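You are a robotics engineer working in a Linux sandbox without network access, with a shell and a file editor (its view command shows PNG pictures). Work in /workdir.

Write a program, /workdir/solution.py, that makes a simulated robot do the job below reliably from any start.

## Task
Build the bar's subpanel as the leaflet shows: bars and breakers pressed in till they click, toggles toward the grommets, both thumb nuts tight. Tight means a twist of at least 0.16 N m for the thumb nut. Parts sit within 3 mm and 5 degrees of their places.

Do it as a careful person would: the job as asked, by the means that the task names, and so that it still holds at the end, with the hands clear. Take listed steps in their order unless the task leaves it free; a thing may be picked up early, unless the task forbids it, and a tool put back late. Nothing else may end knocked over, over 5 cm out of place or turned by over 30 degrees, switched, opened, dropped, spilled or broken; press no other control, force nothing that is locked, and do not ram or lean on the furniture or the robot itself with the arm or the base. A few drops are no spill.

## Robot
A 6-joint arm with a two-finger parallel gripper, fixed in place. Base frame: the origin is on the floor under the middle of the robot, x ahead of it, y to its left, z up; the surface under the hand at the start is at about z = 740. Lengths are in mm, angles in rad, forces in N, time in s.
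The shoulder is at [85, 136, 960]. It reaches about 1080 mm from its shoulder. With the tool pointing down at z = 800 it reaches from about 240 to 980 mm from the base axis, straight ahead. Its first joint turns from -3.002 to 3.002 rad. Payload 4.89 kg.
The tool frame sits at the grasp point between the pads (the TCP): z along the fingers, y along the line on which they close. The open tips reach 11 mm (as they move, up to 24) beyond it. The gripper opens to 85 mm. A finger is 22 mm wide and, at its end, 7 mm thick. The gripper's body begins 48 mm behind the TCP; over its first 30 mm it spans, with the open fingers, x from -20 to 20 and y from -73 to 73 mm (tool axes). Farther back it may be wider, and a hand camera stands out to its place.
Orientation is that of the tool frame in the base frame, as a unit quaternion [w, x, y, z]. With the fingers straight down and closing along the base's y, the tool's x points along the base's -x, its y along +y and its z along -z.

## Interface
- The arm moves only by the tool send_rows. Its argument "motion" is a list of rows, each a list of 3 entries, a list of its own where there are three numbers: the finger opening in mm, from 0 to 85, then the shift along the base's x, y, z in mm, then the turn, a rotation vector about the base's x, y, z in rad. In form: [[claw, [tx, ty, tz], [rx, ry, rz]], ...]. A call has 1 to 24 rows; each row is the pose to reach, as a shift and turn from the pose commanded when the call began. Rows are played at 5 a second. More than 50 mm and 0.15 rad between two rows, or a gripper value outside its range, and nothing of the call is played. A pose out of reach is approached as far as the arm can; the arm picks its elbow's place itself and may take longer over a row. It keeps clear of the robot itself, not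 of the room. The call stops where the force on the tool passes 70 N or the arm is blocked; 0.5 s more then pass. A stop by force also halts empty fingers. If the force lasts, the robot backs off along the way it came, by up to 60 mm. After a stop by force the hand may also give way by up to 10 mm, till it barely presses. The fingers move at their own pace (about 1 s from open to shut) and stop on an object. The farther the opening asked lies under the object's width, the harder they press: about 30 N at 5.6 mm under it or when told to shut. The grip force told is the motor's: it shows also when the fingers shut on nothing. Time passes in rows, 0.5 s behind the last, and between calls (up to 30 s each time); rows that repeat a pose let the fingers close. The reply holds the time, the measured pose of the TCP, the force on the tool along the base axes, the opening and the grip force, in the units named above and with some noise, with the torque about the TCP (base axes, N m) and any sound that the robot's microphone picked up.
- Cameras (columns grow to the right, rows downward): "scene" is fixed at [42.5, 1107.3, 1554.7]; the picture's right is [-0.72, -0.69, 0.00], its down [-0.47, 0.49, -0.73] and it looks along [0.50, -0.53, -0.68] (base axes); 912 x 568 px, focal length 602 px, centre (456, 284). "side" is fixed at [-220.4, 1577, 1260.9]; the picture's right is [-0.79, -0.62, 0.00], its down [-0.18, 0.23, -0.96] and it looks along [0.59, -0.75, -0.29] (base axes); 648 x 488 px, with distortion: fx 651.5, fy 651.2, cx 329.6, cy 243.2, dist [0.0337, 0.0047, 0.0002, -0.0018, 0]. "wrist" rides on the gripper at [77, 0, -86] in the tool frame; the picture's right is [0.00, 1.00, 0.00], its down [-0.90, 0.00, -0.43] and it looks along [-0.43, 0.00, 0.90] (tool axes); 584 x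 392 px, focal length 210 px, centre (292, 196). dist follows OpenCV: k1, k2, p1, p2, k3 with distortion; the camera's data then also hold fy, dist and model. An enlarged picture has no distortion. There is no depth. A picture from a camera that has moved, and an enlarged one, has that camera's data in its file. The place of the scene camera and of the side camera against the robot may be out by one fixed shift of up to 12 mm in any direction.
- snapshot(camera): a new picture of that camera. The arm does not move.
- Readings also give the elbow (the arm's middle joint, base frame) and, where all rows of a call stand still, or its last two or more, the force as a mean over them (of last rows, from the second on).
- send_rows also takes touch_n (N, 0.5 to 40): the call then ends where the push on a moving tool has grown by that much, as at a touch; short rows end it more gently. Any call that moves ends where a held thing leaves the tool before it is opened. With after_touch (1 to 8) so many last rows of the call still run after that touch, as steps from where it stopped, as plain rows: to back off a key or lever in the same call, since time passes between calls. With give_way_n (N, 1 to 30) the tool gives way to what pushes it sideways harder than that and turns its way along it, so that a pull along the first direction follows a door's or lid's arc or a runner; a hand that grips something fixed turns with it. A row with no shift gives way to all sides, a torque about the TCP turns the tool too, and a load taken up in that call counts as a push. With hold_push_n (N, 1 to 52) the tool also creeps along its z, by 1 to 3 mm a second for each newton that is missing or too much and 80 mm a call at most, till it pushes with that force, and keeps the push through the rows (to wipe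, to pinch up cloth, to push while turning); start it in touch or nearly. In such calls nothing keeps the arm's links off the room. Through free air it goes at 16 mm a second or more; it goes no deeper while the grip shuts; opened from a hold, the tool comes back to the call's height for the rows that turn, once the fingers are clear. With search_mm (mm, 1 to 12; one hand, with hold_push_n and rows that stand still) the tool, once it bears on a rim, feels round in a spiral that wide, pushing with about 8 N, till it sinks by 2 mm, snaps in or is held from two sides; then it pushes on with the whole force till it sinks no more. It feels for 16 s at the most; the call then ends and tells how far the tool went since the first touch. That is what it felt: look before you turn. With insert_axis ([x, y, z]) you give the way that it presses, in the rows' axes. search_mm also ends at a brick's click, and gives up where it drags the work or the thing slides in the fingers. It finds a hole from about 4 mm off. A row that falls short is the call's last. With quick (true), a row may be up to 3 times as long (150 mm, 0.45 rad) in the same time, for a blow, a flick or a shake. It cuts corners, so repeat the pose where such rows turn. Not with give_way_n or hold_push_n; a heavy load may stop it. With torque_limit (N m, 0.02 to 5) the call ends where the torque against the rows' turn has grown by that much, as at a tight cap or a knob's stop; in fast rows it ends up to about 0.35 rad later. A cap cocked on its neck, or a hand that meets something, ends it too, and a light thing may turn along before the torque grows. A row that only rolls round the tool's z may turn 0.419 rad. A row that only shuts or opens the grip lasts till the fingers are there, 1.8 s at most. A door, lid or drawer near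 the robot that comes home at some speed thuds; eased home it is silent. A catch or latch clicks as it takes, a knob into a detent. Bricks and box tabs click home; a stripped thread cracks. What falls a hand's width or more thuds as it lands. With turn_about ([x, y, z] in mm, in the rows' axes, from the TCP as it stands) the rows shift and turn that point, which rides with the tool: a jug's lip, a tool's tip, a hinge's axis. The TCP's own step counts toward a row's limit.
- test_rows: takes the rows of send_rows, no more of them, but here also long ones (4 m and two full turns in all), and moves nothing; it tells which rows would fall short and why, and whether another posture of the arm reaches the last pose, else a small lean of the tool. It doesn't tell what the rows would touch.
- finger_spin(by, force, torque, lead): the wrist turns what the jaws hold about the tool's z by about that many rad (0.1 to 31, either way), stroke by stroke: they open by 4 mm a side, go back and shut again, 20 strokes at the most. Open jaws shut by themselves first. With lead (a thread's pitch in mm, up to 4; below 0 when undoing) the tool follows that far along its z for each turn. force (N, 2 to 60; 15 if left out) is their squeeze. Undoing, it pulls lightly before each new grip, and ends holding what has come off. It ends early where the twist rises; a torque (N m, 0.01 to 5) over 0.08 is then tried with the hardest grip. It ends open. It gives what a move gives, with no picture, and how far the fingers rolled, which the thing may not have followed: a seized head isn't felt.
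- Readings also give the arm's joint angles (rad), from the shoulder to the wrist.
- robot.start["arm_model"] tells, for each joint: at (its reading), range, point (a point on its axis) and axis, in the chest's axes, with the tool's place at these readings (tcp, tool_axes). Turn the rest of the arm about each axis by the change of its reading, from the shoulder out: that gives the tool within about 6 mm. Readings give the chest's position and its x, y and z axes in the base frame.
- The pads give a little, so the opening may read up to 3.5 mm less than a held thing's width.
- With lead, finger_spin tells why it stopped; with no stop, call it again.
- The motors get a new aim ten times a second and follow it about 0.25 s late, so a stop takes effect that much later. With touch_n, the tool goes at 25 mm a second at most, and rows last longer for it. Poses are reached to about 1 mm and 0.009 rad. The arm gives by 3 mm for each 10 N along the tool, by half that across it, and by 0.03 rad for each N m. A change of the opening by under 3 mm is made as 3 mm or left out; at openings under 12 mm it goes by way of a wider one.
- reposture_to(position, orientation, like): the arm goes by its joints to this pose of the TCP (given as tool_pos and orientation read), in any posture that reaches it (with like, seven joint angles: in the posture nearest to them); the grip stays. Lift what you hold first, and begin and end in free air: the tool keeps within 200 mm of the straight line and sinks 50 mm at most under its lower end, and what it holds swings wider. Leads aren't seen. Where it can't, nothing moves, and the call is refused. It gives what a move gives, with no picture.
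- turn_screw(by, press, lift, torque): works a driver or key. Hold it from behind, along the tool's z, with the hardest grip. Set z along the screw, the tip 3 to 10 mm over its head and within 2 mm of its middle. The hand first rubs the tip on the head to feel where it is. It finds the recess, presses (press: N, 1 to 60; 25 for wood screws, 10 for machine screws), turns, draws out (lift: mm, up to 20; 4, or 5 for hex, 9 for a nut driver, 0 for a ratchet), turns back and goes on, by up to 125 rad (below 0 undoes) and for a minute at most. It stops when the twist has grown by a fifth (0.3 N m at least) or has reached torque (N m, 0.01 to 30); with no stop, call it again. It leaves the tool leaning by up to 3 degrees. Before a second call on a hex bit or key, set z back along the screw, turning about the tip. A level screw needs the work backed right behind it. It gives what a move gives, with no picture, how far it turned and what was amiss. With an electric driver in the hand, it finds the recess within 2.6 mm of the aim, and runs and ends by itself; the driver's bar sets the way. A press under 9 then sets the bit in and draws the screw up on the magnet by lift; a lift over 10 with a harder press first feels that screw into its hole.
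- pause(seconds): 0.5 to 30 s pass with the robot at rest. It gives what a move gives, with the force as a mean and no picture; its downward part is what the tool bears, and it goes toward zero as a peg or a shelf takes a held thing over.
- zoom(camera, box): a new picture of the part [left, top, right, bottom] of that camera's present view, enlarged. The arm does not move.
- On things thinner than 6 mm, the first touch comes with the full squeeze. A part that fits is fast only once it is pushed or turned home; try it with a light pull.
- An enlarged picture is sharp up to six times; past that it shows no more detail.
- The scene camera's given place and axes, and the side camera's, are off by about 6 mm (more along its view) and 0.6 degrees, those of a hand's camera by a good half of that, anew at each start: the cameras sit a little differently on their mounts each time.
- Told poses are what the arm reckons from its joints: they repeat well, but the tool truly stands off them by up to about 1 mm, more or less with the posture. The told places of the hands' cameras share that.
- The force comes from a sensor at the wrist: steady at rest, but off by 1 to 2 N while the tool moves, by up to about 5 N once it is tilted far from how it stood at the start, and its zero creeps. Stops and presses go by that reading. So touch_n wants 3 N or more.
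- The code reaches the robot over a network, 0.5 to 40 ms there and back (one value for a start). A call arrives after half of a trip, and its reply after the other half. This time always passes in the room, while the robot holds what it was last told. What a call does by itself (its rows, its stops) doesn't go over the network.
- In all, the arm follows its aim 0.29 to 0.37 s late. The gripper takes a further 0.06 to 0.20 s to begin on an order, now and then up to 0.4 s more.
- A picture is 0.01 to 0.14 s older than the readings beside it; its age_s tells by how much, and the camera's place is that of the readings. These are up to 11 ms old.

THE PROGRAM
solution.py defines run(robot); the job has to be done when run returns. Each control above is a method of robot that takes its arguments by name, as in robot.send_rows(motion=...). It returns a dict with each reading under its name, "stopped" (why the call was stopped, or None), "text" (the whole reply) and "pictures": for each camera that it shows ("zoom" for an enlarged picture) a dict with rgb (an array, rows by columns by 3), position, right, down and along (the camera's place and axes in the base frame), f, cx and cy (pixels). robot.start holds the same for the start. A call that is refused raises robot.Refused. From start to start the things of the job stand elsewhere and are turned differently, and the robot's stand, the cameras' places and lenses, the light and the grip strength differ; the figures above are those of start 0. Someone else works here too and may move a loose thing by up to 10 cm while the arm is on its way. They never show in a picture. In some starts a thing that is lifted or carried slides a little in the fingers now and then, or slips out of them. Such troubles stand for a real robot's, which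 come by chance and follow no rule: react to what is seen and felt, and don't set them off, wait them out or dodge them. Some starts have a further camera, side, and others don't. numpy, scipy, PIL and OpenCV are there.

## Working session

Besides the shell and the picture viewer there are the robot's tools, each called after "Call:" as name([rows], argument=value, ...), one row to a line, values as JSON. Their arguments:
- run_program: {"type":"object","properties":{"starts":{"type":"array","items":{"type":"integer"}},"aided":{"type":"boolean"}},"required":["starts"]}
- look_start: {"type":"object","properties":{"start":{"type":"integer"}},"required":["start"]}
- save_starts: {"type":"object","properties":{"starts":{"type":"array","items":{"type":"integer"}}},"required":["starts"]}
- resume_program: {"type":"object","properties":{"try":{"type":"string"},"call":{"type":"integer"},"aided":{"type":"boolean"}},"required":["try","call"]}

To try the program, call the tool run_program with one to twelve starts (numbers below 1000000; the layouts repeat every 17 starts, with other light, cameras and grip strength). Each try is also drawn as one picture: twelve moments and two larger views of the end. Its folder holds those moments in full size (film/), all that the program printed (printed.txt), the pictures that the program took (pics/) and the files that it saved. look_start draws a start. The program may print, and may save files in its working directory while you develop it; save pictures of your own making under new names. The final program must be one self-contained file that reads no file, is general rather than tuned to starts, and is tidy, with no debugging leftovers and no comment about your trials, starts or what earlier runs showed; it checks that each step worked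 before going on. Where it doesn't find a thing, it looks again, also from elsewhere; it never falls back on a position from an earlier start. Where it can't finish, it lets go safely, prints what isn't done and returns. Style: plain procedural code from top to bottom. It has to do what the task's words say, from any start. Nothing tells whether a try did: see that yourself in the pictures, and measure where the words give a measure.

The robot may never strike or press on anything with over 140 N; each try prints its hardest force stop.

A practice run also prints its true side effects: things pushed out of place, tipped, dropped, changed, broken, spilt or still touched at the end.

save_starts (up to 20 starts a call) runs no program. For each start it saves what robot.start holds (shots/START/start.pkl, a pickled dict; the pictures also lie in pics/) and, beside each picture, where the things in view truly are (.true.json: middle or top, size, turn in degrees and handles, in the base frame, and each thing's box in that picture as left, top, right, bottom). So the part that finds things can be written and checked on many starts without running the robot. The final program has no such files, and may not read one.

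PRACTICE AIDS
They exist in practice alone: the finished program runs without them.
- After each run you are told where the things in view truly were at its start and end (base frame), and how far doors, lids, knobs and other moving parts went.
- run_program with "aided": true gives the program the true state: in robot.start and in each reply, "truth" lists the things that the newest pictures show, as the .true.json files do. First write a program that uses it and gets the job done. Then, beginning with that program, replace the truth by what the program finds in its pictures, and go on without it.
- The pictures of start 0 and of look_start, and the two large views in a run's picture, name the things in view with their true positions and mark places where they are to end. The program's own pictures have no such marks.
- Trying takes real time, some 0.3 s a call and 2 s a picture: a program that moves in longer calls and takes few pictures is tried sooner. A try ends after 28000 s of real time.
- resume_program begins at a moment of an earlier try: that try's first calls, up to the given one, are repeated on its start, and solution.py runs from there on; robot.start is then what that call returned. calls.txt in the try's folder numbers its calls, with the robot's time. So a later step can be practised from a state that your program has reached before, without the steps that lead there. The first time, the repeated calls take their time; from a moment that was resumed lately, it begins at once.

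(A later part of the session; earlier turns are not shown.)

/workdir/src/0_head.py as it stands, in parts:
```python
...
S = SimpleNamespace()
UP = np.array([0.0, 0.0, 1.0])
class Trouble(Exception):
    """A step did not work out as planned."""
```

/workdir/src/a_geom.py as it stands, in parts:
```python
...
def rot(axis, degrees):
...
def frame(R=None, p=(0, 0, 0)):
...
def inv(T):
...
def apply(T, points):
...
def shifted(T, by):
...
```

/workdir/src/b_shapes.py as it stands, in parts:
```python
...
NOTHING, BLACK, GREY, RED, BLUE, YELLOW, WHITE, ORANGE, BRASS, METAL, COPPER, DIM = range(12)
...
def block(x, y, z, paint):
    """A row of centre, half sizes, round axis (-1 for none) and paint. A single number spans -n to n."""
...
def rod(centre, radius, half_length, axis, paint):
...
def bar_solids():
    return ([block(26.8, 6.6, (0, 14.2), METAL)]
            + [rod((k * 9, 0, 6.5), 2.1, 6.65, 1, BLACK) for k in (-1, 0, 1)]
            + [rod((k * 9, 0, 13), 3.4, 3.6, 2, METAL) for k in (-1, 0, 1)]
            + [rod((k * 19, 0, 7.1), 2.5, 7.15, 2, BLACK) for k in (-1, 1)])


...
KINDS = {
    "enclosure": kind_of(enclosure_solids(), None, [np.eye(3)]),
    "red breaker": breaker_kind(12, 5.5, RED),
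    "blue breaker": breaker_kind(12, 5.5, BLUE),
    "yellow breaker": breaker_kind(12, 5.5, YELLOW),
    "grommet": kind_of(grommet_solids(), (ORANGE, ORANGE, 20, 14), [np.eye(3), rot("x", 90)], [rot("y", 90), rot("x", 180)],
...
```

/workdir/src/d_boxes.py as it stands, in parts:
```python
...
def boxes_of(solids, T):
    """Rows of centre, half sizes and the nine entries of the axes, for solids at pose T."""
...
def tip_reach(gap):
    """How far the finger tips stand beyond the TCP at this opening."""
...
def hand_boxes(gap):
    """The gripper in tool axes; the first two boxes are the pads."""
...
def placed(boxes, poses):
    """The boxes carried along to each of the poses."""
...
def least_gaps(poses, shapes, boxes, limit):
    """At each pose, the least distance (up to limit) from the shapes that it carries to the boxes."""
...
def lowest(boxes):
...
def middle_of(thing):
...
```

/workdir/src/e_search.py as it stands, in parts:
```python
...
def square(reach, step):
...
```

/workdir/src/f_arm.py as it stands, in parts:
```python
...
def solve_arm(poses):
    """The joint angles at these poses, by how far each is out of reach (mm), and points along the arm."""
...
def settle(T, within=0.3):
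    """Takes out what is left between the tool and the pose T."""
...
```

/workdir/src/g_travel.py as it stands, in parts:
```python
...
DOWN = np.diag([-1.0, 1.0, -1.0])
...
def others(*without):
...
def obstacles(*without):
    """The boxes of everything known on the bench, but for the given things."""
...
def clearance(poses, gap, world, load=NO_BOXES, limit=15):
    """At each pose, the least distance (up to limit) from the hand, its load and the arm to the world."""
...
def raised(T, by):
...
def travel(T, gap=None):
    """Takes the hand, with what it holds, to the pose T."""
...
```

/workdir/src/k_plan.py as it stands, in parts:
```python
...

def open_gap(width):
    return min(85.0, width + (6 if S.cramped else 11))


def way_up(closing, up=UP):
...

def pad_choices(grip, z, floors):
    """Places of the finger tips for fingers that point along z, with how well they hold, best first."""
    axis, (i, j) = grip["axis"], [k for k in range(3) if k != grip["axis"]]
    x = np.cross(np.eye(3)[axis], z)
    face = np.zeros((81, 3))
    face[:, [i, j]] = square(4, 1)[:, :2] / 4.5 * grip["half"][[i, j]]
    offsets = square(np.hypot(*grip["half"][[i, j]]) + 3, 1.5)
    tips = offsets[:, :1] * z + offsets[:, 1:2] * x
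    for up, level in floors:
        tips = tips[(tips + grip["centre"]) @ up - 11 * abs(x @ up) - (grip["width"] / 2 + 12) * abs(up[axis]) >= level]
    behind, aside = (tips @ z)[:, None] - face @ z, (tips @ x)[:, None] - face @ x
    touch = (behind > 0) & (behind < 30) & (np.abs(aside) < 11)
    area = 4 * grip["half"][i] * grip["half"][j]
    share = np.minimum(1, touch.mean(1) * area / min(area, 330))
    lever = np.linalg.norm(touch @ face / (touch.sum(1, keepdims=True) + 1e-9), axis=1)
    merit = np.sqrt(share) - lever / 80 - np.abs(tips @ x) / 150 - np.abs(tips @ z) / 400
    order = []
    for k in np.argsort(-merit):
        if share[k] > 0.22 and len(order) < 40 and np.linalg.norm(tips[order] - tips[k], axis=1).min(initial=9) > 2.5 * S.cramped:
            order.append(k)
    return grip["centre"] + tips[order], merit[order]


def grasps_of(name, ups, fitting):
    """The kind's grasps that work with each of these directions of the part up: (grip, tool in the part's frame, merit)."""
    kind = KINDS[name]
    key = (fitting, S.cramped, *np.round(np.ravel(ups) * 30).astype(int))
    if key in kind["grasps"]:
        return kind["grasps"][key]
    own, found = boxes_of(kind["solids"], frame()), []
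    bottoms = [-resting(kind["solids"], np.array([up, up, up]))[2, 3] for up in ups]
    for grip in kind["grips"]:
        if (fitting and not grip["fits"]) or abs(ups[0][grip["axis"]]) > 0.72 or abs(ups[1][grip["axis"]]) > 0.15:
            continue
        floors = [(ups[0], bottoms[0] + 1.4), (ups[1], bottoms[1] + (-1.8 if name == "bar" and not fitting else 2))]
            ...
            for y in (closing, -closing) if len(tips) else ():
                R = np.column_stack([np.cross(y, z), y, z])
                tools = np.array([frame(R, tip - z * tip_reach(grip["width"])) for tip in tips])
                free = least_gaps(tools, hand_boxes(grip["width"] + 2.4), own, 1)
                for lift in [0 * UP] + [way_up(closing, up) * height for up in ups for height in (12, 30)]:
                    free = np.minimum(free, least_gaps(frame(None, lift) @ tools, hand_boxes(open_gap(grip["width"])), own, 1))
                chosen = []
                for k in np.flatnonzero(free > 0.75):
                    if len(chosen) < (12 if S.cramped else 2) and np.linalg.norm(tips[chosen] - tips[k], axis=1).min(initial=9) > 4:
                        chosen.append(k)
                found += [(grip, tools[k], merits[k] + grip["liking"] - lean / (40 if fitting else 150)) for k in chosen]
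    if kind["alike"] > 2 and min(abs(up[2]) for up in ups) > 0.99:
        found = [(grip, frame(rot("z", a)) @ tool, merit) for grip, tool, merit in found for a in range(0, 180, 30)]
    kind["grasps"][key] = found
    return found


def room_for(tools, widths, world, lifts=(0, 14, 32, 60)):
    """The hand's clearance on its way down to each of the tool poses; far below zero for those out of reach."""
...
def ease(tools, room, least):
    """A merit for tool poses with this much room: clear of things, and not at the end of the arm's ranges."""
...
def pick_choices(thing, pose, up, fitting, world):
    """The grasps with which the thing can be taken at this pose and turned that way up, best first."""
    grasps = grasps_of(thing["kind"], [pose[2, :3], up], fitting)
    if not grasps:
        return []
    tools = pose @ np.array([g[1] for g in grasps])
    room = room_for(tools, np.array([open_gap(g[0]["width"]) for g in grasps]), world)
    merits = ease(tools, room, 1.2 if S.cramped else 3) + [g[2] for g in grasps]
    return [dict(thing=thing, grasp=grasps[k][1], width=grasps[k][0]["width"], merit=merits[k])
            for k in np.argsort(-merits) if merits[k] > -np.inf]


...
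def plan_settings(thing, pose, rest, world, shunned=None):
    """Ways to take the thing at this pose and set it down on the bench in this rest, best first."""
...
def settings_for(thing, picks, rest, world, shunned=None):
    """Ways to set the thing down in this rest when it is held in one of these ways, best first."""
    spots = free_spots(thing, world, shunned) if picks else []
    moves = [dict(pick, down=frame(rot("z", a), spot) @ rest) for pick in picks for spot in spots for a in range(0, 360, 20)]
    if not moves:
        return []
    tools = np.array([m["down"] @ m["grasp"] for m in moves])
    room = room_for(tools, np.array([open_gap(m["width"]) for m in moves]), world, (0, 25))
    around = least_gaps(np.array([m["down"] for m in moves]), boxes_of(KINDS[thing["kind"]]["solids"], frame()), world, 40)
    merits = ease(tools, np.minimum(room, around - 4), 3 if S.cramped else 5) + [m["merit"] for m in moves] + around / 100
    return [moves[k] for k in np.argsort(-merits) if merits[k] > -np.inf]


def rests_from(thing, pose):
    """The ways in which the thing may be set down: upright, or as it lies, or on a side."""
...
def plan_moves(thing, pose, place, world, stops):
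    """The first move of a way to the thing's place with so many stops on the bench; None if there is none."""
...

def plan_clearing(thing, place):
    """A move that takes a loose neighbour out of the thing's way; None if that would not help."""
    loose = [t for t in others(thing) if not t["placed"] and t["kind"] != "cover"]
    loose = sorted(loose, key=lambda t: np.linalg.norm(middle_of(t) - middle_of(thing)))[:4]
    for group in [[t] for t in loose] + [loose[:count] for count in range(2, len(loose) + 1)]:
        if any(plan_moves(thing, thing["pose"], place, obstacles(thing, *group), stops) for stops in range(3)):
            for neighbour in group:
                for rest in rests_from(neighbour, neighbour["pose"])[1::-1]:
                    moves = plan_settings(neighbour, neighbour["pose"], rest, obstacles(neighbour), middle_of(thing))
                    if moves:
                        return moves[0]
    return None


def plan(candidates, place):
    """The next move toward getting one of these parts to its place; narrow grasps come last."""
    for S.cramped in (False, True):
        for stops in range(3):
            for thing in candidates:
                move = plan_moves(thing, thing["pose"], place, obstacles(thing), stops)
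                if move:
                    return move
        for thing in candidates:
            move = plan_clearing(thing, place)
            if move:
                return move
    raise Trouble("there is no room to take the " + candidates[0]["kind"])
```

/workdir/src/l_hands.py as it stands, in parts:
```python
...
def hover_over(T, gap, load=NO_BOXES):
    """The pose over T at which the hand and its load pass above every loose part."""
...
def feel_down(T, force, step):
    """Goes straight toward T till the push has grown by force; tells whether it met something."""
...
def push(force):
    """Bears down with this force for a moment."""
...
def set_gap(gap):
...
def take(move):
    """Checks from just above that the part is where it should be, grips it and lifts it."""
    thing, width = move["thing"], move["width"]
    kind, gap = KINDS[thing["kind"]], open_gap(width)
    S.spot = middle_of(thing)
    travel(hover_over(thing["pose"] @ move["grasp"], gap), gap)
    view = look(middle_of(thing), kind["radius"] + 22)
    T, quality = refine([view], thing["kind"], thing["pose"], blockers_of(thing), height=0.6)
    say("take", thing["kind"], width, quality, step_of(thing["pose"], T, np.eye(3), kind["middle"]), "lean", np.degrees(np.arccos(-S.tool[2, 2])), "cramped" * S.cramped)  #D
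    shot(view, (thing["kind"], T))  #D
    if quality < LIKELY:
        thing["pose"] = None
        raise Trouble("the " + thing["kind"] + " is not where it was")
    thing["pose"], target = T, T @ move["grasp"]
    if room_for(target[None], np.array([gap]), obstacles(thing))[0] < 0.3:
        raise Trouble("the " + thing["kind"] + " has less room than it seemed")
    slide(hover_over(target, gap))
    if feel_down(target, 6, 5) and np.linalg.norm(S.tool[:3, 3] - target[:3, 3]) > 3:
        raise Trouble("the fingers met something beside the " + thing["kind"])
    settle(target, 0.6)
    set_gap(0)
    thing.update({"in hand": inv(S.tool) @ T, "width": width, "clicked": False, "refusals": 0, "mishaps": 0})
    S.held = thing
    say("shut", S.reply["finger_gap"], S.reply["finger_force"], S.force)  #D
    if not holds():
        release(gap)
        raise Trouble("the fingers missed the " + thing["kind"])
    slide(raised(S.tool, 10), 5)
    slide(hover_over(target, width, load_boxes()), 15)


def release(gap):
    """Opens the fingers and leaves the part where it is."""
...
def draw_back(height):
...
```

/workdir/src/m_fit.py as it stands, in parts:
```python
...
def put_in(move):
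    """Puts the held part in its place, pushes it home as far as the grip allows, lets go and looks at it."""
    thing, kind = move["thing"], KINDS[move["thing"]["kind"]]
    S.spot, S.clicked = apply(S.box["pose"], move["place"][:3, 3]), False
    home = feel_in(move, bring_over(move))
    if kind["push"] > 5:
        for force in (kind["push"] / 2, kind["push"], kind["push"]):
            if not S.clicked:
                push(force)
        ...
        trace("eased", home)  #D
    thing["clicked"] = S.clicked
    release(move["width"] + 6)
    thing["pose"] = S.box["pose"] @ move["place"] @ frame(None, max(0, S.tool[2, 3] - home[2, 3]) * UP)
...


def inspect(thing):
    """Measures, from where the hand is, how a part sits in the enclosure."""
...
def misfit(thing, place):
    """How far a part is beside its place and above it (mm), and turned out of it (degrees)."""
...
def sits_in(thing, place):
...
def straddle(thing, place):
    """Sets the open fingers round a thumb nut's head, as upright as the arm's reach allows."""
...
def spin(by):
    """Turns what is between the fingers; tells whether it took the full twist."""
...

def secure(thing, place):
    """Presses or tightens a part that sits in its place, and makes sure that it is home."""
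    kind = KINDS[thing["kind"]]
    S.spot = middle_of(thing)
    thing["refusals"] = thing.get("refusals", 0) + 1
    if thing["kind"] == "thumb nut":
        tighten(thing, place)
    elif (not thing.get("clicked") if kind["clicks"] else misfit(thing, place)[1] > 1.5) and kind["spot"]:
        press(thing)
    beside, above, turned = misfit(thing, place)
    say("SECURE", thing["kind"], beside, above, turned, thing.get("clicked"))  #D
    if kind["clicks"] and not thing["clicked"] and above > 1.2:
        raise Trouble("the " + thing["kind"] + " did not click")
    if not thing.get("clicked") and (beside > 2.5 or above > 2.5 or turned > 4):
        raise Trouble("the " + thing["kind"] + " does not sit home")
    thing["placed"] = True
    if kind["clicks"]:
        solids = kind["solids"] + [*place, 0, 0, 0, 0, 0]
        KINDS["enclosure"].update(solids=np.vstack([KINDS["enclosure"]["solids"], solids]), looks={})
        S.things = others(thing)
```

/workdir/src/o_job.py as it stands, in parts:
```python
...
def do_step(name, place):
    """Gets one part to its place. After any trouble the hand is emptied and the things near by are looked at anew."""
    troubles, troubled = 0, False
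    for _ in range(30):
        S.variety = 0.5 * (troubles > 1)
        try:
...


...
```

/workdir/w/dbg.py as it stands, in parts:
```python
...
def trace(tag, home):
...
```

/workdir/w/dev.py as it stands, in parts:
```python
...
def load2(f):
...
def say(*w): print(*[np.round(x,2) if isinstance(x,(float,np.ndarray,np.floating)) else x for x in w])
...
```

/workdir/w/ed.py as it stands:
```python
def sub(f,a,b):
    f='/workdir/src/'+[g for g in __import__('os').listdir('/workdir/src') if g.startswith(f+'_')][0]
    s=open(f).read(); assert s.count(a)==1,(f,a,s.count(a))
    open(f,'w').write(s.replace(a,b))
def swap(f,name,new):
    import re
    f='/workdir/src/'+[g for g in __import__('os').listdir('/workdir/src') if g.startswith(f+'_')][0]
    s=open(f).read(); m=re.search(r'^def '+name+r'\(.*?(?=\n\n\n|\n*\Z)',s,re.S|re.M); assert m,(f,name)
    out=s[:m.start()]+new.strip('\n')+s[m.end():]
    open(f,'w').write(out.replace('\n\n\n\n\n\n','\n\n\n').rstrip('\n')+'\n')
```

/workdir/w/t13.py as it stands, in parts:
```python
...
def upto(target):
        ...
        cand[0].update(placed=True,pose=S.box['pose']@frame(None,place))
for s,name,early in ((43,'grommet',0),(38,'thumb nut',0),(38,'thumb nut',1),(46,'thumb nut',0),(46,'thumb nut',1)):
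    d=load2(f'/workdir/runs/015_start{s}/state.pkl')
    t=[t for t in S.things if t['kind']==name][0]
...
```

```bash
cd /workdir && cat > w/t14.py <<'E'
from dev import *
exec(open('/workdir/w/t13.py').read().split('for s,name')[0].split('\n',1)[1])
def tools_from(t,grip,x,skew):
    # x: angle, depth, aside, skew1, skew2
    ax=grip['axis'];closing=np.eye(3)[ax]
    Z=Rotation.from_rotvec(np.radians(x[:,:1])*closing).apply(np.roll(closing,1))
    Y=closing*np.sign(x[:,5:6]);X=np.cross(Y,Z)
    tips=grip['centre']+x[:,1:2]*Z+x[:,2:3]*X
    T=np.tile(np.eye(4),(len(x),1,1));T[:,:3,:]=np.stack([X,Y,Z,tips-Z*tip_reach(grip['width'])],-1)
    i,j=[k for k in range(3) if k!=ax]
    face=np.zeros((81,3));face[:,[i,j]]=square(4,1)[:,:2]/4.5*grip['half'][[i,j]]
    behind=x[:,1:2]-Z@face.T;aside=x[:,2:3]-X@face.T
    touch=(behind>0)&(behind<30)&(abs(aside)<11);area=4*grip['half'][i]*grip['half'][j]
    share=np.minimum(1,touch.mean(1)*area/min(area,330))
    K=np.tile(np.eye(4),(len(x),1,1));R=Rotation.from_rotvec(np.radians(skew)*(np.tanh(x[:,3:4])*X+np.tanh(x[:,4:5])*Z)).as_matrix()
    K[:,:3,:3]=R;K[:,:3,3]=grip['centre']-R@grip['centre']
    return t['pose']@K@T,T,share
rng=np.random.default_rng(0)
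for s,name,early in ((43,'grommet',0),(38,'thumb nut',0),(46,'thumb nut',0)):
    d=load2(f'/workdir/runs/015_start{s}/state.pkl')
    t=[t for t in S.things if t['kind']==name][0]
    place=upto(t);world=obstacles(t);S.cramped=True
    print('==',s,name)
    own=boxes_of(KINDS[name]['solids'],frame())
    for grip in KINDS[name]['grips']:
      if grip['fits'] or abs(t['pose'][2,grip['axis']])>.72: continue
      for skew in (0,6,12):
        x=rng.uniform([0,-15,-15,-1,-1,-1],[360,15,15,1,1,1],(3000,6));t0=time.time()
        for it in range(7):
            T,G,share=tools_from(t,grip,x,skew);w=open_gap(grip['width'])
            ok=(T[:,2,2]<-.4)&(share>.22)&(lowest(placed(hand_boxes(grip['width']),T)).min(1)>S.bench+1.4)
            x,T,G,share=x[ok],T[ok],G[ok],share[ok]
            room=clearance(T,w,world)-np.maximum(solve_arm(T)[1]+2,0)
            room=np.minimum(room,least_gaps(G,hand_boxes(grip['width']+2.4),own,1)*20-10)
            k=np.argsort(-room)[:20];best=(room[k[0]],x[k[0]],share[k[0]],np.degrees(np.arccos(-T[k[0],2,2])),room_for(T[k[:1]],np.array([w]),world)[0])
            x=np.vstack([x[k],np.repeat(x[k],10,0)+rng.normal(size=(len(k)*10,6))*[6,2,2,.5,.5,0]*.75**it])
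        say(grip['axis'],grip['width'],'skew',skew,*best,time.time()-t0)
E
OMP_NUM_THREADS=1 python3 w/t14.py | sed 's/np.float64//g'
```

```text
== 43 grommet
0 31.2 skew 0 7.3 [268.76  -8.64  -7.41  -1.45  -0.03   0.84] 0.24 1.21 7.3 0.77
0 31.2 skew 6 8.7 [269.62  -7.86  -7.44  -1.78   0.18   0.57] 0.24 5.74 8.7 0.78
0 31.2 skew 12 10.0 [266.32   7.15 -15.9    0.16   1.97   0.33] 0.22 3.92 10.39 0.71
1 15.8 skew 0 -0.46 [154.94 -11.64  11.61  -0.19  -0.89   0.67] 0.24 25.12 -0.46 0.77
1 15.8 skew 6 2.87 [170.24  -6.69 -16.61   1.13  -1.68  -0.13] 0.24 10.75 2.87 0.75
1 15.8 skew 12 3.45 [169.04  -7.45 -16.1    0.39  -0.84  -0.17] 0.24 11.6 3.45 0.79
== 38 thumb nut
0 24.0 skew 0 -3.55 [188.93  -0.53  11.34  -0.49  -0.72  -0.88] 0.22 3.02 -3.55 0.43
0 24.0 skew 6 0.39 [185.35   0.33 -11.92  -1.37   0.99   0.09] 0.37 5.32 0.39 0.41
0 24.0 skew 12 4.43 [180.37   0.23 -13.22  -1.63   2.15   0.53] 0.22 12.88 4.43 0.42
0 17.8 skew 0 -8.74 [195.71  -0.66  -3.74  -0.23   0.14  -0.71] 0.25 9.79 -8.74 0.52
0 17.8 skew 6 -7.73 [188.73  -0.18   2.11  -1.77   1.36   0.6 ] 0.43 6.21 -7.73 0.41
0 17.8 skew 12 -7.03 [185.7    0.23   1.4   -1.85   0.73   0.19] 0.62 11.42 -7.03 0.45
2 33.0 skew 0 5.29 [282.57   0.99 -12.75   0.44   0.43   0.59] 0.22 13.87 5.29 0.37
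2 33.0 skew 6 6.47 [283.21  -0.13 -11.6   -0.5   -1.33   0.14] 0.22 15.89 6.47 0.38
2 33.0 skew 12 8.66 [280.81  -0.76 -11.4   -0.64  -1.69   0.48] 0.22 17.07 8.66 0.35
== 46 thumb nut
0 24.0 skew 0 4.07 [190.88   1.6  -14.3   -0.48   0.47   0.09] 0.22 2.97 4.07 0.4
0 24.0 skew 6 9.77 [194.99   1.08  13.66  -1.76  -1.2   -0.44] 0.22 8.85 9.77 0.4
0 24.0 skew 12 10.0 [196.91   3.29  11.04  -0.83  -1.04  -0.51] 0.49 11.6 10.86 0.39
0 17.8 skew 0 -5.85 [200.42  -0.96  -5.09   0.7   -0.13  -0.64] 0.22 12.51 -5.74 0.4
0 17.8 skew 6 -3.2 [198.64  -0.95  -4.91  -1.65   1.25  -0.93] 0.22 12.29 -3.2 0.36
0 17.8 skew 12 -2.09 [194.    -0.51   3.7    1.15   1.7    0.41] 0.27 12.03 -2.09 0.38
2 33.0 skew 0 7.09 [240.33  -3.44  -6.36  -0.33   0.26  -0.82] 0.22 30.61 4.72 0.61
2 33.0 skew 6 10.0 [241.19  -2.92   7.97   1.59   0.61   0.03] 0.22 28.55 9.16 0.41
2 33.0 skew 12 10.0 [256.56  -0.59  10.77   0.85   0.87   0.18] 0.23 12.7 10.99 0.52
peak MB 109 cpu 12
```

```bash
cd /workdir && cp -r src w/src_015 && cat > w/e1.py <<'E'
from ed import *
swap('k','open_gap','''
def open_gap(width):
    return min(85.0, width + 11)
''')
swap('k','pad_choices','''
def hold_of(grip, z, tips):
    """For fingers along z with their tips at these offsets from the grip's centre: the share of a full hold, and its lever."""
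    axis, (i, j) = grip["axis"], [k for k in range(3) if k != grip["axis"]]
    face = np.zeros((81, 3))
    face[:, [i, j]] = square(4, 1)[:, :2] / 4.5 * grip["half"][[i, j]]
    behind, aside = (((tips[:, None] - face) * way[..., None, :]).sum(-1) for way in (z, np.cross(np.eye(3)[axis], z)))
    touch = (behind > 0) & (behind < 30) & (np.abs(aside) < 11)
    area = 4 * grip["half"][i] * grip["half"][j]
    lever = np.linalg.norm(touch @ face / (touch.sum(1, keepdims=True) + 1e-9), axis=1)
    return np.minimum(1, touch.mean(1) * area / min(area, 330)), lever


def pad_choices(grip, z, floors):
    """Places of the finger tips for fingers that point along z, with how well they hold, best first."""
    axis = grip["axis"]
    x = np.cross(np.eye(3)[axis], z)
    offsets = square(np.linalg.norm(np.delete(grip["half"], axis)) + 3, 1.5)
    tips = offsets[:, :1] * z + offsets[:, 1:2] * x
    for up, level in floors:
        tips = tips[(tips + grip["centre"]) @ up - 11 * abs(x @ up) - (grip["width"] / 2 + 12) * abs(up[axis]) >= level]
    share, lever = hold_of(grip, z, tips)
    merit = np.sqrt(share) - lever / 80 - np.abs(tips @ x) / 150 - np.abs(tips @ z) / 400
    order = np.argsort(-merit)
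    order = order[share[order] > 0.22][:40]
    return grip["centre"] + tips[order], merit[order]
''')
sub('k','key = (fitting, S.cramped, *np','key = (fitting, *np')
sub('k','len(chosen) < (12 if S.cramped else 2) and','len(chosen) < 2 and')
sub('k','''    room = room_for(tools, np.array([open_gap(g[0]["width"]) for g in grasps]), world)
    merits = ease(tools, room, 1.2 if S.cramped else 3) + [g[2] for g in grasps]
    return [dict(thing=thing, grasp=grasps[k][1], width=grasps[k][0]["width"], merit=merits[k])
            for k in np.argsort(-merits) if merits[k] > -np.inf]
''','''    gaps = np.array([open_gap(g[0]["width"]) for g in grasps])
    merits = ease(tools, room_for(tools, gaps, world), 3) + [g[2] for g in grasps]
    return [dict(thing=thing, grasp=grasps[k][1], skew=frame(), width=grasps[k][0]["width"], gap=gaps[k], merit=merits[k])
            for k in np.argsort(-merits) if merits[k] > -np.inf]


def trial_grasps(grip, trials):
    """Grasps from rows of: angle about the closing line, side of the camera, depth and side offset of the tips, two skews.

    Gives the tool in the part's frame, the turn that the shutting pads give the part, and the share of a full hold.
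    """
    closing = np.eye(3)[grip["axis"]]
    z = Rotation.from_rotvec(trials[:, :1] * closing).apply(np.roll(closing, 1))
    y = np.sign(trials[:, 1:2]) * closing
    x = np.cross(y, z)
    tips = trials[:, 2:3] * z + trials[:, 3:4] * x
    grasps, skews = np.tile(np.eye(4), (2, len(trials), 1, 1))
    grasps[:, :3] = np.stack([x, y, z, grip["centre"] + tips - z * tip_reach(grip["width"])], -1)
    skews[:, :3, :3] = Rotation.from_rotvec(trials[:, 4:5] * x + trials[:, 5:] * z).as_matrix()
    skews[:, :3, 3] = grip["centre"] - skews[:, :3, :3] @ grip["centre"]
    return grasps, skews, hold_of(grip, z, tips)[0]


def narrow_picks(thing, world):
    """For a part in a tight corner: each grip's grasp with the most room, sought among shallow and slightly skew ones too."""
    own, picks = boxes_of(KINDS[thing["kind"]]["solids"], frame()), []
    for grip in KINDS[thing["kind"]]["grips"]:
        width, gap, reach = grip["width"], min(85, grip["width"] + 7), np.delete(grip["half"], grip["axis"]).max() + 6
        span = np.array([np.pi, 1, reach, reach, 0.15, 0.15])
        trials, best = S.chance.uniform(-span, span, (4000, 6)), None
        for spread in 0.75 ** np.arange(8):
            grasps, skews, share = trial_grasps(grip, trials)
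            tools = thing["pose"] @ skews @ grasps
            live = np.flatnonzero((tools[:, 2, 2] < -0.4) & (np.abs(tools[:, 2, 1]) < 0.72) & (share > 0.22))
            live = live[lowest(placed(hand_boxes(width)[:2], tools[live])).min(1) > S.bench + 1.4]
            for poses, opening in ((grasps, width + 2.4), (skews @ grasps, gap)):
                live = live[least_gaps(poses[live], hand_boxes(opening), own, 1.5) > 0.75 + 0.7 * (opening == gap)] if len(live) else live
            if not len(live):
                break
            room = room_for(tools[live], np.full(len(live), gap), world)
            merits = np.minimum(room, 4) + 4 * np.sqrt(share[live]) - 6 * np.linalg.norm(trials[live, 4:], axis=1)
            k = merits.argmax()
            if room[k] > 0.8:
                best = dict(thing=thing, grasp=grasps[live[k]], skew=skews[live[k]], width=width, gap=gap, merit=merits[k] / 4)
            leaders = trials[live[np.argsort(-merits)[:20]]]
            steps = S.chance.normal(size=(12 * len(leaders), 6)) * spread * [0.1, 0, 2, 2, 0.05, 0.05]
            trials = np.clip(np.vstack([leaders, np.repeat(leaders, 12, 0) + steps]), -span - [9, 0, 0, 0, 0, 0], span + [9, 0, 0, 0, 0, 0])
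        picks += [best] if best else []
    return picks
''')
sub('k','3 if S.cramped else 5)','4)')
swap('k','plan_clearing','''
def plan_fetching(thing, world, shunned=None):
    """A move that gets the thing out of a tight corner and onto a free spot; None if there is none."""
    picks = narrow_picks(thing, world)
    for rest in rests_from(thing, thing["pose"]):
        level = [pick for pick in picks if abs(rest[2, :3] @ pick["grasp"][:3, 1]) < 0.2 and rest[2, :3] @ pick["grasp"][:3, 2] < -0.35]
        moves = settings_for(thing, level, rest, world, shunned)
        if moves:
            return moves[0]
    return None


def plan_directly(thing, place, world):
    """The first move of the shortest way to the thing's place with roomy grasps; None if there is none."""
    return next((move for stops in range(3) for move in [plan_moves(thing, thing["pose"], place, world, stops)] if move), None)


def plan_clearing(thing, planner):
    """A move that takes a loose neighbour away, if the planner then finds a way for the thing; else None."""
    loose = [t for t in others(thing) if not t["placed"] and t["kind"] != "cover"]
    loose = sorted(loose, key=lambda t: np.linalg.norm(middle_of(t) - middle_of(thing)))[:4]
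    for group in [[t] for t in loose] + [loose[:count] for count in range(2, len(loose) + 1)]:
        if planner(obstacles(thing, *group)):
            for neighbour in group:
                for rest in rests_from(neighbour, neighbour["pose"])[1::-1]:
                    moves = plan_settings(neighbour, neighbour["pose"], rest, obstacles(neighbour), middle_of(thing))
                    if moves:
                        return moves[0]
            return plan_fetching(group[0], obstacles(group[0]), middle_of(thing))
    return None
''')
swap('k','plan','''
def plan(candidates, place):
    """The next move toward getting one of these parts to its place; narrow grasps come last."""
    for stops in range(3):
        for thing in candidates:
            move = plan_moves(thing, thing["pose"], place, obstacles(thing), stops)
            if move:
                return move
    for thing in candidates:
        move = (plan_clearing(thing, lambda world: plan_directly(thing, place, world)) or plan_fetching(thing, obstacles(thing))
                or plan_clearing(thing, lambda world: narrow_picks(thing, world)))
        if move:
            return move
    raise Trouble("there is no room to take the " + candidates[0]["kind"])
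''')
sub('l','''    kind, gap = KINDS[thing["kind"]], open_gap(width)
    S.spot = middle_of(thing)
    travel(hover_over(thing["pose"] @ move["grasp"], gap), gap)''','''    kind, gap = KINDS[thing["kind"]], move["gap"]
    S.spot = middle_of(thing)
    travel(hover_over(thing["pose"] @ move["skew"] @ move["grasp"], gap), gap)''')
sub('l','"cramped" * S.cramped)','"narrow" * (gap < open_gap(width)))')
sub('l','thing["pose"], target = T, T @ move["grasp"]','thing["pose"], target = T, T @ move["skew"] @ move["grasp"]')
sub('l','"in hand": inv(S.tool) @ T, "width"','"in hand": inv(S.tool) @ T @ move["skew"], "width"')
E
cd w && python3 e1.py && cd .. && grep -n cramped src/*.py; sed -i 's/A=t\[.pose.\]@m\[.grasp.\]/A=t["pose"]@m["skew"]@m["grasp"]/; s/{.!.\*S.cramped}/{chr(33)*int(m["gap"]<open_gap(m["width"]))}/; s/np.array(\[open_gap(m\[.width.\])\]),w)\[0\]:.0f},/np.array([m["gap"]]),w)[0]:.0f},/' w/t8.py; python3 - <<'E'
s=open('/workdir/w/t8.py').read()
s=s.replace('{chr(33)*int(m["gap"]<open_gap(m["width"]))}',"{chr(33)*int(m['gap']<open_gap(m['width']))}").replace('np.array([m["gap"]])',"np.array([m['gap']])")
open('/workdir/w/t8.py','w').write(s)
E
cd w && (OMP_NUM_THREADS=1 python3 t8.py ../runs/015_start43/state.pkl > o1.txt 2>&1 & OMP_NUM_THREADS=1 python3 t8.py ../runs/015_start38/state.pkl ../runs/015_start46/state.pkl > o2.txt 2>&1; wait; cat o1.txt o2.txt)
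```

```text
../runs/015_start43/state.pkl
   [bar w54 -30>60 r15,7 @[  17. -187.]] [bar w54 -8>-8 r15,4] 1s
   [bar w54 0>0 r13,15 @[  34. -195.]] [bar w54 -45>45 r11,12 @[   8. -161.]] [bar w54 0>0 r15,4] 5s
   [mai w72 -37>52 r8,15 @[  25. -195.]] [mai w43 0>0 r15,15] 1s
   [red w72 -30>60 r15,9 @[ 144. -212.]] [red w43 0>0 r15,7] 2s
   [blu w72 45>-45 r15,15 @[ 102. -187.]] [blu w43 0>0 r15,7] 1s
   [yel w72 -30>60 r15,12 @[ 144. -212.]] [yel w43 0>0 r15,7] 2s
   [blu w72 -30>60 r15,12 @[ 144. -212.]] [blu w43 0>0 r15,7] 1s
   [red w72 45>-45 r12,11 @[ 220. -204.]] [red w43 0>0 r15,7] 2s
   [gro w16 0>0 r11,9] 0s
   [!gro w31 -1>-1 r4,15 @[314. -94.]] [gro w16 0>0 r15,9] 5s
   [cov w42 -22>-23 r8,12] 1s
   [thu w24 -38>45 r15,15 @[246. -43.]] [thu w24 -8>-7 r15,12] 3s
   [thu w18 0>0 r13,15 @[243.   5.]] [thu w24 -37>45 r15,15 @[ 314. -111.]] [thu w24 0>0 r15,13] 7s
peak MB 113 cpu 32
../runs/015_start38/state.pkl
   [bar w54 0>0 r15,15 @[ 246. -117.]] [bar w54 -37>53 r7,11 @[  25. -178.]] [bar w54 0>0 r6,4] 6s
   [bar w54 -30>60 r15,7 @[ -26. -178.]] [bar w54 0>0 r15,4] 1s
   [mai w72 0>0 r12,15 @[154.  59.]] [mai w72 45>-45 r14,12 @[ -26. -178.]] [mai w43 0>0 r15,15] 4s
   [red w72 -30>60 r15,12 @[ -26. -178.]] [red w43 0>0 r15,7] 2s
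   [blu w72 45>-45 r13,15 @[ 296. -196.]] [blu w43 0>0 r15,7] 2s
   [yel w72 -38>52 r11,15 @[  33. -187.]] [yel w43 0>0 r15,7] 2s
   [blu w72 45>-45 r5,15 @[ 322. -137.]] [blu w43 0>0 r15,7] 2s
   [red w72 45>-45 r15,15 @[  84. -187.]] [red w43 0>0 r15,7] 1s
   [gro w16 0>0 r15,9] 0s
   [gro w16 0>0 r15,9] 0s
   [cov w7 0>0 r8,7] 1s
   [thu w18 -38>-38 r9,15 @[ 299. -169.]] [thu w24 45>-38 r15,15 @[ 331. -111.]] [thu w24 0>0 r15,13] 9s
   [!thu w33 14>15 r4,15 @[248. -67.]] [thu w24 37>-45 r15,15 @[ 331. -111.]] [thu w24 0>0 r15,13] 5s
../runs/015_start46/state.pkl
   [bar w54 0>0 r15,14 @[346. -40.]] [bar w54 -37>53 r4,6 @[ -94. -144.]] [bar w54 15>15 r8,5] 4s
   [bar w54 0>0 r15,15 @[-145.  -67.]] [bar w54 45>-45 r7,7 @[ -94. -144.]] [bar w54 8>7 r8,4] 6s
   [mai w72 45>-45 r15,12 @[ 161. -162.]] [mai w43 0>0 r15,15] 1s
   [red w43 -23>68 r5,15 @[ 161. -162.]] [red w43 0>0 r15,7] 1s
   [blu w72 45>-45 r15,15 @[ 314. -111.]] [blu w43 0>0 r15,7] 1s
   [yel w72 -30>60 r6,9 @[263. -94.]] [yel w43 0>0 r15,7] 1s
   [blu w72 -0>0 r15,15 @[288. -93.]] [blu w72 45>-45 r15,15 @[ 186. -153.]] [blu w43 0>0 r15,7] 4s
   [red w72 0>0 r15,15 @[235. -97.]] [red w72 45>-45 r15,13 @[272.  -1.]] [red w43 0>0 r15,7] 4s
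   [gro w16 0>0 r15,9] 0s
   [gro w16 0>0 r15,9] 0s
   [cov w7 0>0 r8,7] 0s
   [thu w24 -37>45 r15,15 @[195.  59.]] [thu w24 0>0 r15,13] 2s
   [!thu w24 -10>-9 r4,15 @[272.  32.]] [thu w24 -37>45 r12,15 @[221. -35.]] [thu w24 0>0 r15,13] 6s
peak MB 116 cpu 64
```

```bash
cd /workdir && for f in runs/01[0-5]*/*.pkl; do s=$(echo $f | sed 's/.*start\([0-9]*\).*/\1/'); echo "$((s%17)) $f"; done | sort -n | tr '\n' ';'; ls w/*.pkl 2>/dev/null; cat w/bias.py; grep -E "straddle|spin" runs/015_start49/log.txt | cut -c1-220
```

```text
0 runs/015_start34/state.pkl;2 runs/015_start36/state.pkl;3 runs/012_start20/state.pkl;3 runs/013_start20/state.pkl;4 runs/010_start21/survey.pkl;4 runs/015_start38/state.pkl;5 runs/013_start22/state.pkl;5 runs/015_start39/state.pkl;7 runs/012_start24/nut.pkl;7 runs/012_start24/state.pkl;9 runs/015_start43/state.pkl;10 runs/012_start27/state.pkl;10 runs/013_start27/state.pkl;12 runs/010_start29/survey.pkl;12 runs/013_start29/state.pkl;12 runs/015_start46/state.pkl;13 runs/010_start30/survey.pkl;13 runs/013_start30/state.pkl;14 runs/015_start48/state.pkl;15 runs/010_start32/survey.pkl;15 runs/015_start49/state.pkl;16 runs/010_start33/survey.pkl;w/F0.pkl
w/F1.pkl
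w/F10.pkl
w/F11.pkl
w/F12.pkl
w/F13.pkl
w/F14.pkl
w/F15.pkl
w/F16.pkl
w/F2.pkl
w/F3.pkl
w/F4.pkl
w/F5.pkl
w/F6.pkl
w/F7.pkl
w/F8.pkl
w/F9.pkl
w/box.pkl
w/box2.pkl
w/boxes.pkl
w/r11.pkl
import glob,re,sys,pickle,numpy as np
np.set_printoptions(precision=2,suppress=True)
for f in sorted(sum([glob.glob(f'/workdir/runs/{r}_start*/log.txt') for r in sys.argv[1:]],[])):
    L=[l for l in open(f).read().split('\n') if 'HEARD' not in l];v=[]
    for a,b in zip(L,L[1:]):
        if ' shut ' in a and b.split()[1:2]==['held']: v.append([float(x) for x in re.search(r'\((.*)\)',b).group(1).split()])
    if not v: continue
    d=f[:-8];calls=open(d+'/calls.txt').read().split('\n')
    print(d[-11:],len(v),'median',np.median(v,0),'mad',np.median(abs(v-np.median(v,0)),0),'err',pickle.load(open(d+'/state.pkl','rb'))['err']*[1,1,1,57,57,57])
1717s straddle lean 4
1772s spin 15 (1.89 -0.74 0.7) rolled 14.99 6 F (-0.79 -0.26 -0.78) M (0.05 -0.04 0.02) gap 34.3 None
1833s spin 15 (-0.21 -0.54 3.8) rolled 10.31 5 F (0.11 -0.18 0.86) M (-0.03 -0.04 0) gap 0 the grip shut on nothing
1835s spin 15 (-0.11 -0.54 3.8) rolled 0 0 F (-0.32 0.17 -0.71) M (0.02 -0.04 0) gap 0 the jaws are shut, and hold nothing
1837s spin 15 (-0.11 -0.54 3.8) rolled 0 0 F (-0.37 0.21 -0.69) M (0.05 -0.06 0.01) gap 0 the jaws are shut, and hold nothing
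1845s straddle lean 3.5
1906s spin 15 (0.1 0.24 -0.28) rolled 12.39 7 F (-0.86 -0.07 -0.22) M (-0.02 -0.11 0.01) gap 34.3 the twist at the wrist rose to the torque asked for
1918s spin 1.5 (0.2 0.24 -0.28) rolled 0 2 F (-0.39 0.46 0.09) M (-0.03 -0.06 0) gap 34.3 the twist at the wrist rose to the torque asked for
1999s straddle lean 0
2053s spin 15 (0.96 -0.69 -2.58) rolled 14.99 6 F (-0.5 0.03 -0.25) M (0.01 -0.08 0.02) gap 35.7 None
2116s spin 15 (0.76 -0.99 -4.38) rolled 14.99 7 F (-0.19 -0.34 -0.32) M (0.06 -0.06 0.01) gap 34.3 None
2155s spin 15 (0.66 -0.59 -5.98) rolled 7.96 5 F (-0.16 -0.3 -0.57) M (0.09 -0.03 -0.01) gap 34.3 the twist at the wrist rose to the torque asked for
2167s spin 1.5 (0.76 -0.59 -5.98) rolled 0 2 F (-0.18 -0.25 -0.19) M (0.09 -0.03 0.01) gap 34.3 the twist at the wrist rose to the torque asked for
```

```bash
cd /workdir && cat > w/e2.py <<'E'
from ed import *
# slots in the bar's screws
sub('b','''            + [rod((k * 9, 0, 13), 3.4, 3.6, 2, METAL) for k in (-1, 0, 1)]
''','''            + [rod((k * 9, 0, 13), 3.4, 3.6, 2, METAL) for k in (-1, 0, 1)]
            + [block((k * 9 - 0.5, k * 9 + 0.5), 3, (15, 16.65), BLACK) for k in (-1, 0, 1)]
''')
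# tightening
swap('m','tighten','''
def run_down():
    """Spins the thumb nut down its thread, with the hand kept over it; tells whether it took the twist twice running."""
    over = S.tool
    for _ in range(5):
        if spin(12.5):
            return spin(1.5)
        over = shifted(over, -S.reply.get("fingers rolled", 0) / (2 * np.pi) * UP)
        set_gap(38)
        settle(over, 0.6)
    return False


def tighten(thing, place):
    """Tightens a thumb nut; one that binds on the way is backed off and started again."""
    bound = False
    for _ in range(4):
        if not sits_in(thing, place):
            raise Trouble("the thumb nut has left its stud")
        straddle(thing, place)
        start = S.tool
        if bound:
            spin(-5.0)
        bound = run_down()
        thing["pose"] = shifted(thing["pose"], min(0, S.tool[2, 3] - start[2, 3]) * UP)
        set_gap(38)
        draw_back(40)
        inspect(thing)
        if bound and misfit(thing, place)[1] < 2.5:
            return
    raise Trouble("the thumb nut does not run down")
''')
swap('m','press','''
def pressing_pose(thing):
    """The tool pose in which the lowest edge of the shut finger tips is on the part's spot, with room to push it down."""
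    point, roll = apply(thing["pose"], KINDS[thing["kind"]]["spot"]), solve_arm(S.tool)[0][5]
    tools, merits = [], []
    for turn in range(0, 360, 45):
        for axis, lean in [("y", 0)] + [(axis, s * lean) for axis in "xy" for s in (-1, 1) for lean in (4, 8, 13, 20, 28)]:
            R = S.box["pose"][:3, :3] @ rot("z", turn) @ rot(axis, lean) @ DOWN
            edge = -np.sign(np.round(R[2, :2], 2)) * [11, 7]
            tools.append(frame(R, point - R @ [*edge, tip_reach(0)]))
            merits.append(-abs(lean) / 10 - abs(solve_arm(tools[-1])[0][5] - roll) / 20 - 0.1 * (turn % 90 > 0))
    tools, shut = np.array(tools), np.zeros(len(tools))
    room = np.minimum(room_for(frame(None, 3 * UP) @ tools, shut, obstacles()) + 3,
                      room_for(frame(None, -3 * UP) @ tools, shut, obstacles(thing), (0, 14)))
    merits = ease(tools, room, 1.5) + merits
    if merits.max() == -np.inf:
        raise Trouble("there is no room to press the " + thing["kind"])
    say("pressing", room[merits.argmax()], np.degrees(np.arccos(-tools[merits.argmax()][2, 2])))  #D
    return tools[merits.argmax()]


def press(thing):
    """Presses the part home with the tips of the shut fingers."""
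    target = pressing_pose(thing)
    travel(raised(target, 38), 0)
    settle(raised(target, 38), 0.6)
    feel_down(shifted(target, 3 * UP), 5, 5) or feel_down(shifted(target, -4 * UP), 4, 1)
    trace("tips", target)  #D
    for force in (18, 32, 48) if KINDS[thing["kind"]]["clicks"] else (15,):
        if not S.clicked:
            push(force)
            trace("press", target)  #D
    push(1.5)
    draw_back(50)
    set_gap(70)
    inspect(thing)
''')
swap('m','secure','''
def secure(thing, place):
    """Presses or tightens a part that sits in its place, and makes sure that it is home."""
    kind = KINDS[thing["kind"]]
    S.spot = middle_of(thing)
    thing["refusals"] = thing.get("refusals", 0) + 1
    if thing["kind"] == "thumb nut":
        tighten(thing, place)
    elif (not S.clicked if kind["clicks"] else misfit(thing, place)[1] > 1.5) and kind["spot"]:
        press(thing)
    beside, above, turned = misfit(thing, place)
    say("SECURE", thing["kind"], beside, above, turned, S.clicked)  #D
    if kind["clicks"] and not S.clicked:
        raise Trouble("the " + thing["kind"] + " did not click")
    if not kind["clicks"] and (beside > 2.5 or above > 2.5 or turned > 4):
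        raise Trouble("the " + thing["kind"] + " does not sit home")
    thing["placed"] = True
    if kind["clicks"]:
        solids = kind["solids"] + [*place, 0, 0, 0, 0, 0]
        KINDS["enclosure"].update(solids=np.vstack([KINDS["enclosure"]["solids"], solids]), looks={})
        S.things = others(thing)
''')
sub('m','''    S.spot, S.clicked = apply(S.box["pose"], move["place"][:3, 3]), False
''','''    S.spot = apply(S.box["pose"], move["place"][:3, 3])
''')
sub('m','''    thing["clicked"] = S.clicked
    release(move''','''    release(move''')
sub('l','''"width": width, "clicked": False, "refusals": 0, "mishaps": 0})
    S.held = thing''','''"width": width, "refusals": 0, "mishaps": 0})
    S.held, S.clicked = thing, False''')
sub('o','''    troubles, troubled = 0, False
''','''    troubles, troubled, S.clicked = 0, False, False
''')
E
cd w && python3 e2.py && cd .. && grep -n "clicked" src/*.py | cut -c1-150
cd w; ln -sf ../runs/012_start20/state.pkl s_start3.pkl
(OMP_NUM_THREADS=1 nohup python3 t8.py ../runs/015_start{34,36,39,48,49}/state.pkl ../runs/013_start{20,27,30}/state.pkl ../runs/012_start24/state.pkl ../runs/010_start33/survey.pkl > o1.txt 2>&1 &) ; grep -n "take bar\|SLIP\|slipped" ../runs/015_start49/log.txt | cut -c1-140; ls ../runs/015_start49/pics | wc -l;  ls ../runs/015_start49/pics | head -3; head -5 ../runs/015_start49/calls.txt | cut -c1-200; cat t11.py
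```

```text
src/f_arm.py:117:    S.clicked |= any(sound in str(reply.get("heard")) for sound in ("snap", "click"))
src/j_overview.py:8:    S.robot, S.clicked = robot, False
src/l_hands.py:67:    S.held, S.clicked = thing, False
src/m_fit.py:74:            if not S.clicked:
src/m_fit.py:138:        if not S.clicked:
src/m_fit.py:210:    elif (not S.clicked if kind["clicks"] else misfit(thing, place)[1] > 1.5) and kind["spot"]:
src/m_fit.py:213:    say("SECURE", thing["kind"], beside, above, turned, S.clicked)  #D
src/m_fit.py:214:    if kind["clicks"] and not S.clicked:
src/o_job.py:43:    troubles, troubled, S.clicked = 0, False, False
10:116s take bar 53.6 0.75 (0.4 0.2 0.2 0.1 -0.1 0.1) lean 37.59 
14:146s take bar 53.6 0.65 (0 0.8 0 -0 -0 0.1) lean 7.49 
34:217s take bar 53.6 0.75 (0 -0.6 -0 -0 0.1 -0.1) lean 44.93 
36:233s TROUBLE the bar slipped out of the fingers (682.6 97.4 837.7) (123.52 -200.21 97.79) gap 13.3 stopped in row 20: the held thing left
46:312s take bar 53.6 0.8 (0.3 0.2 -0.1 -0 0 0.3) lean 45.04 
50:350s take bar 53.6 0.68 (-1.2 1.4 0 0 0 -1.6) lean 37.39 
54:385s take bar 53.6 0.62 (-1.8 0.1 0.1 0 0 -1.7) lean 0.41 
89:516s take bar 53.6 0.68 (0.7 0.2 -0.1 -0 -0 0.2) lean 8.05 
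124:640s take bar 53.6 0.7 (1.2 0.3 -0.1 -0.1 -0.1 0.4) lean 1.02 
159:760s take bar 53.6 0.67 (-0 -0.2 -0.2 0 0 -0.6) lean 0.73 
194:874s take bar 53.6 0.67 (0.4 0.5 -0.2 0 0 -0.4) lean 0.47 
392
000_scene.json
000_scene.png
000_side.json
1 1.1 s send_rows
2 4.4 s send_rows
3 4.4 s zoom
4 5.9 s zoom
5 10.4 s send_rows
from dev import *
fresh(22)
d=pickle.load(open('runs/013_start22/state.pkl','rb'))
S.things=d['things'];S.box=S.things[0];S.bench=S.box['pose'][2,3];S.boards=d['boards'];S.clutter=d['clutter'];S.free_bench=d['hull'];S.camera_error=d['err']
V=[pic(f'runs/013_start22/pics/{k}_zoom.png',0) for k in (474,476,481,483,488)]
S.things=[S.box]
ims=[v['rgb'] for v in V]
k=KINDS['red breaker'];B=blockers_of()
for v in V[2:]:
    centre = on_level(v, np.array(v["rgb"].shape[1::-1]) / 2, S.bench)
    print([(round(s,3),p.round()) for s,p in sorted(likely_spots(v,'red breaker',ground_grid(centre,300,2),grown(B,2)),key=lambda s:-s[0])[:4]])
t=identify(V[2:],'red breaker',np.array([315,-647,740.]),36,B,k['usual']+k['unusual']);print(t)
print(sightings(V[2:],'red breaker',1,B,k['usual']+k['unusual']))
R=[refine(V[2:],'red breaker',T,B,6,10) for T in search_askew(V[2:],'red breaker',np.array([315,-647,740.]),60,B)]
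print([(round(q,2),apply(T,k['middle']).round()) for T,q in R]);T=max(R,key=lambda r:r[1])[0];print(T)
for i in (2,4): ims[i]=draw(V[i],'red breaker',T)
sheet(ims+[topmap()],3)
```

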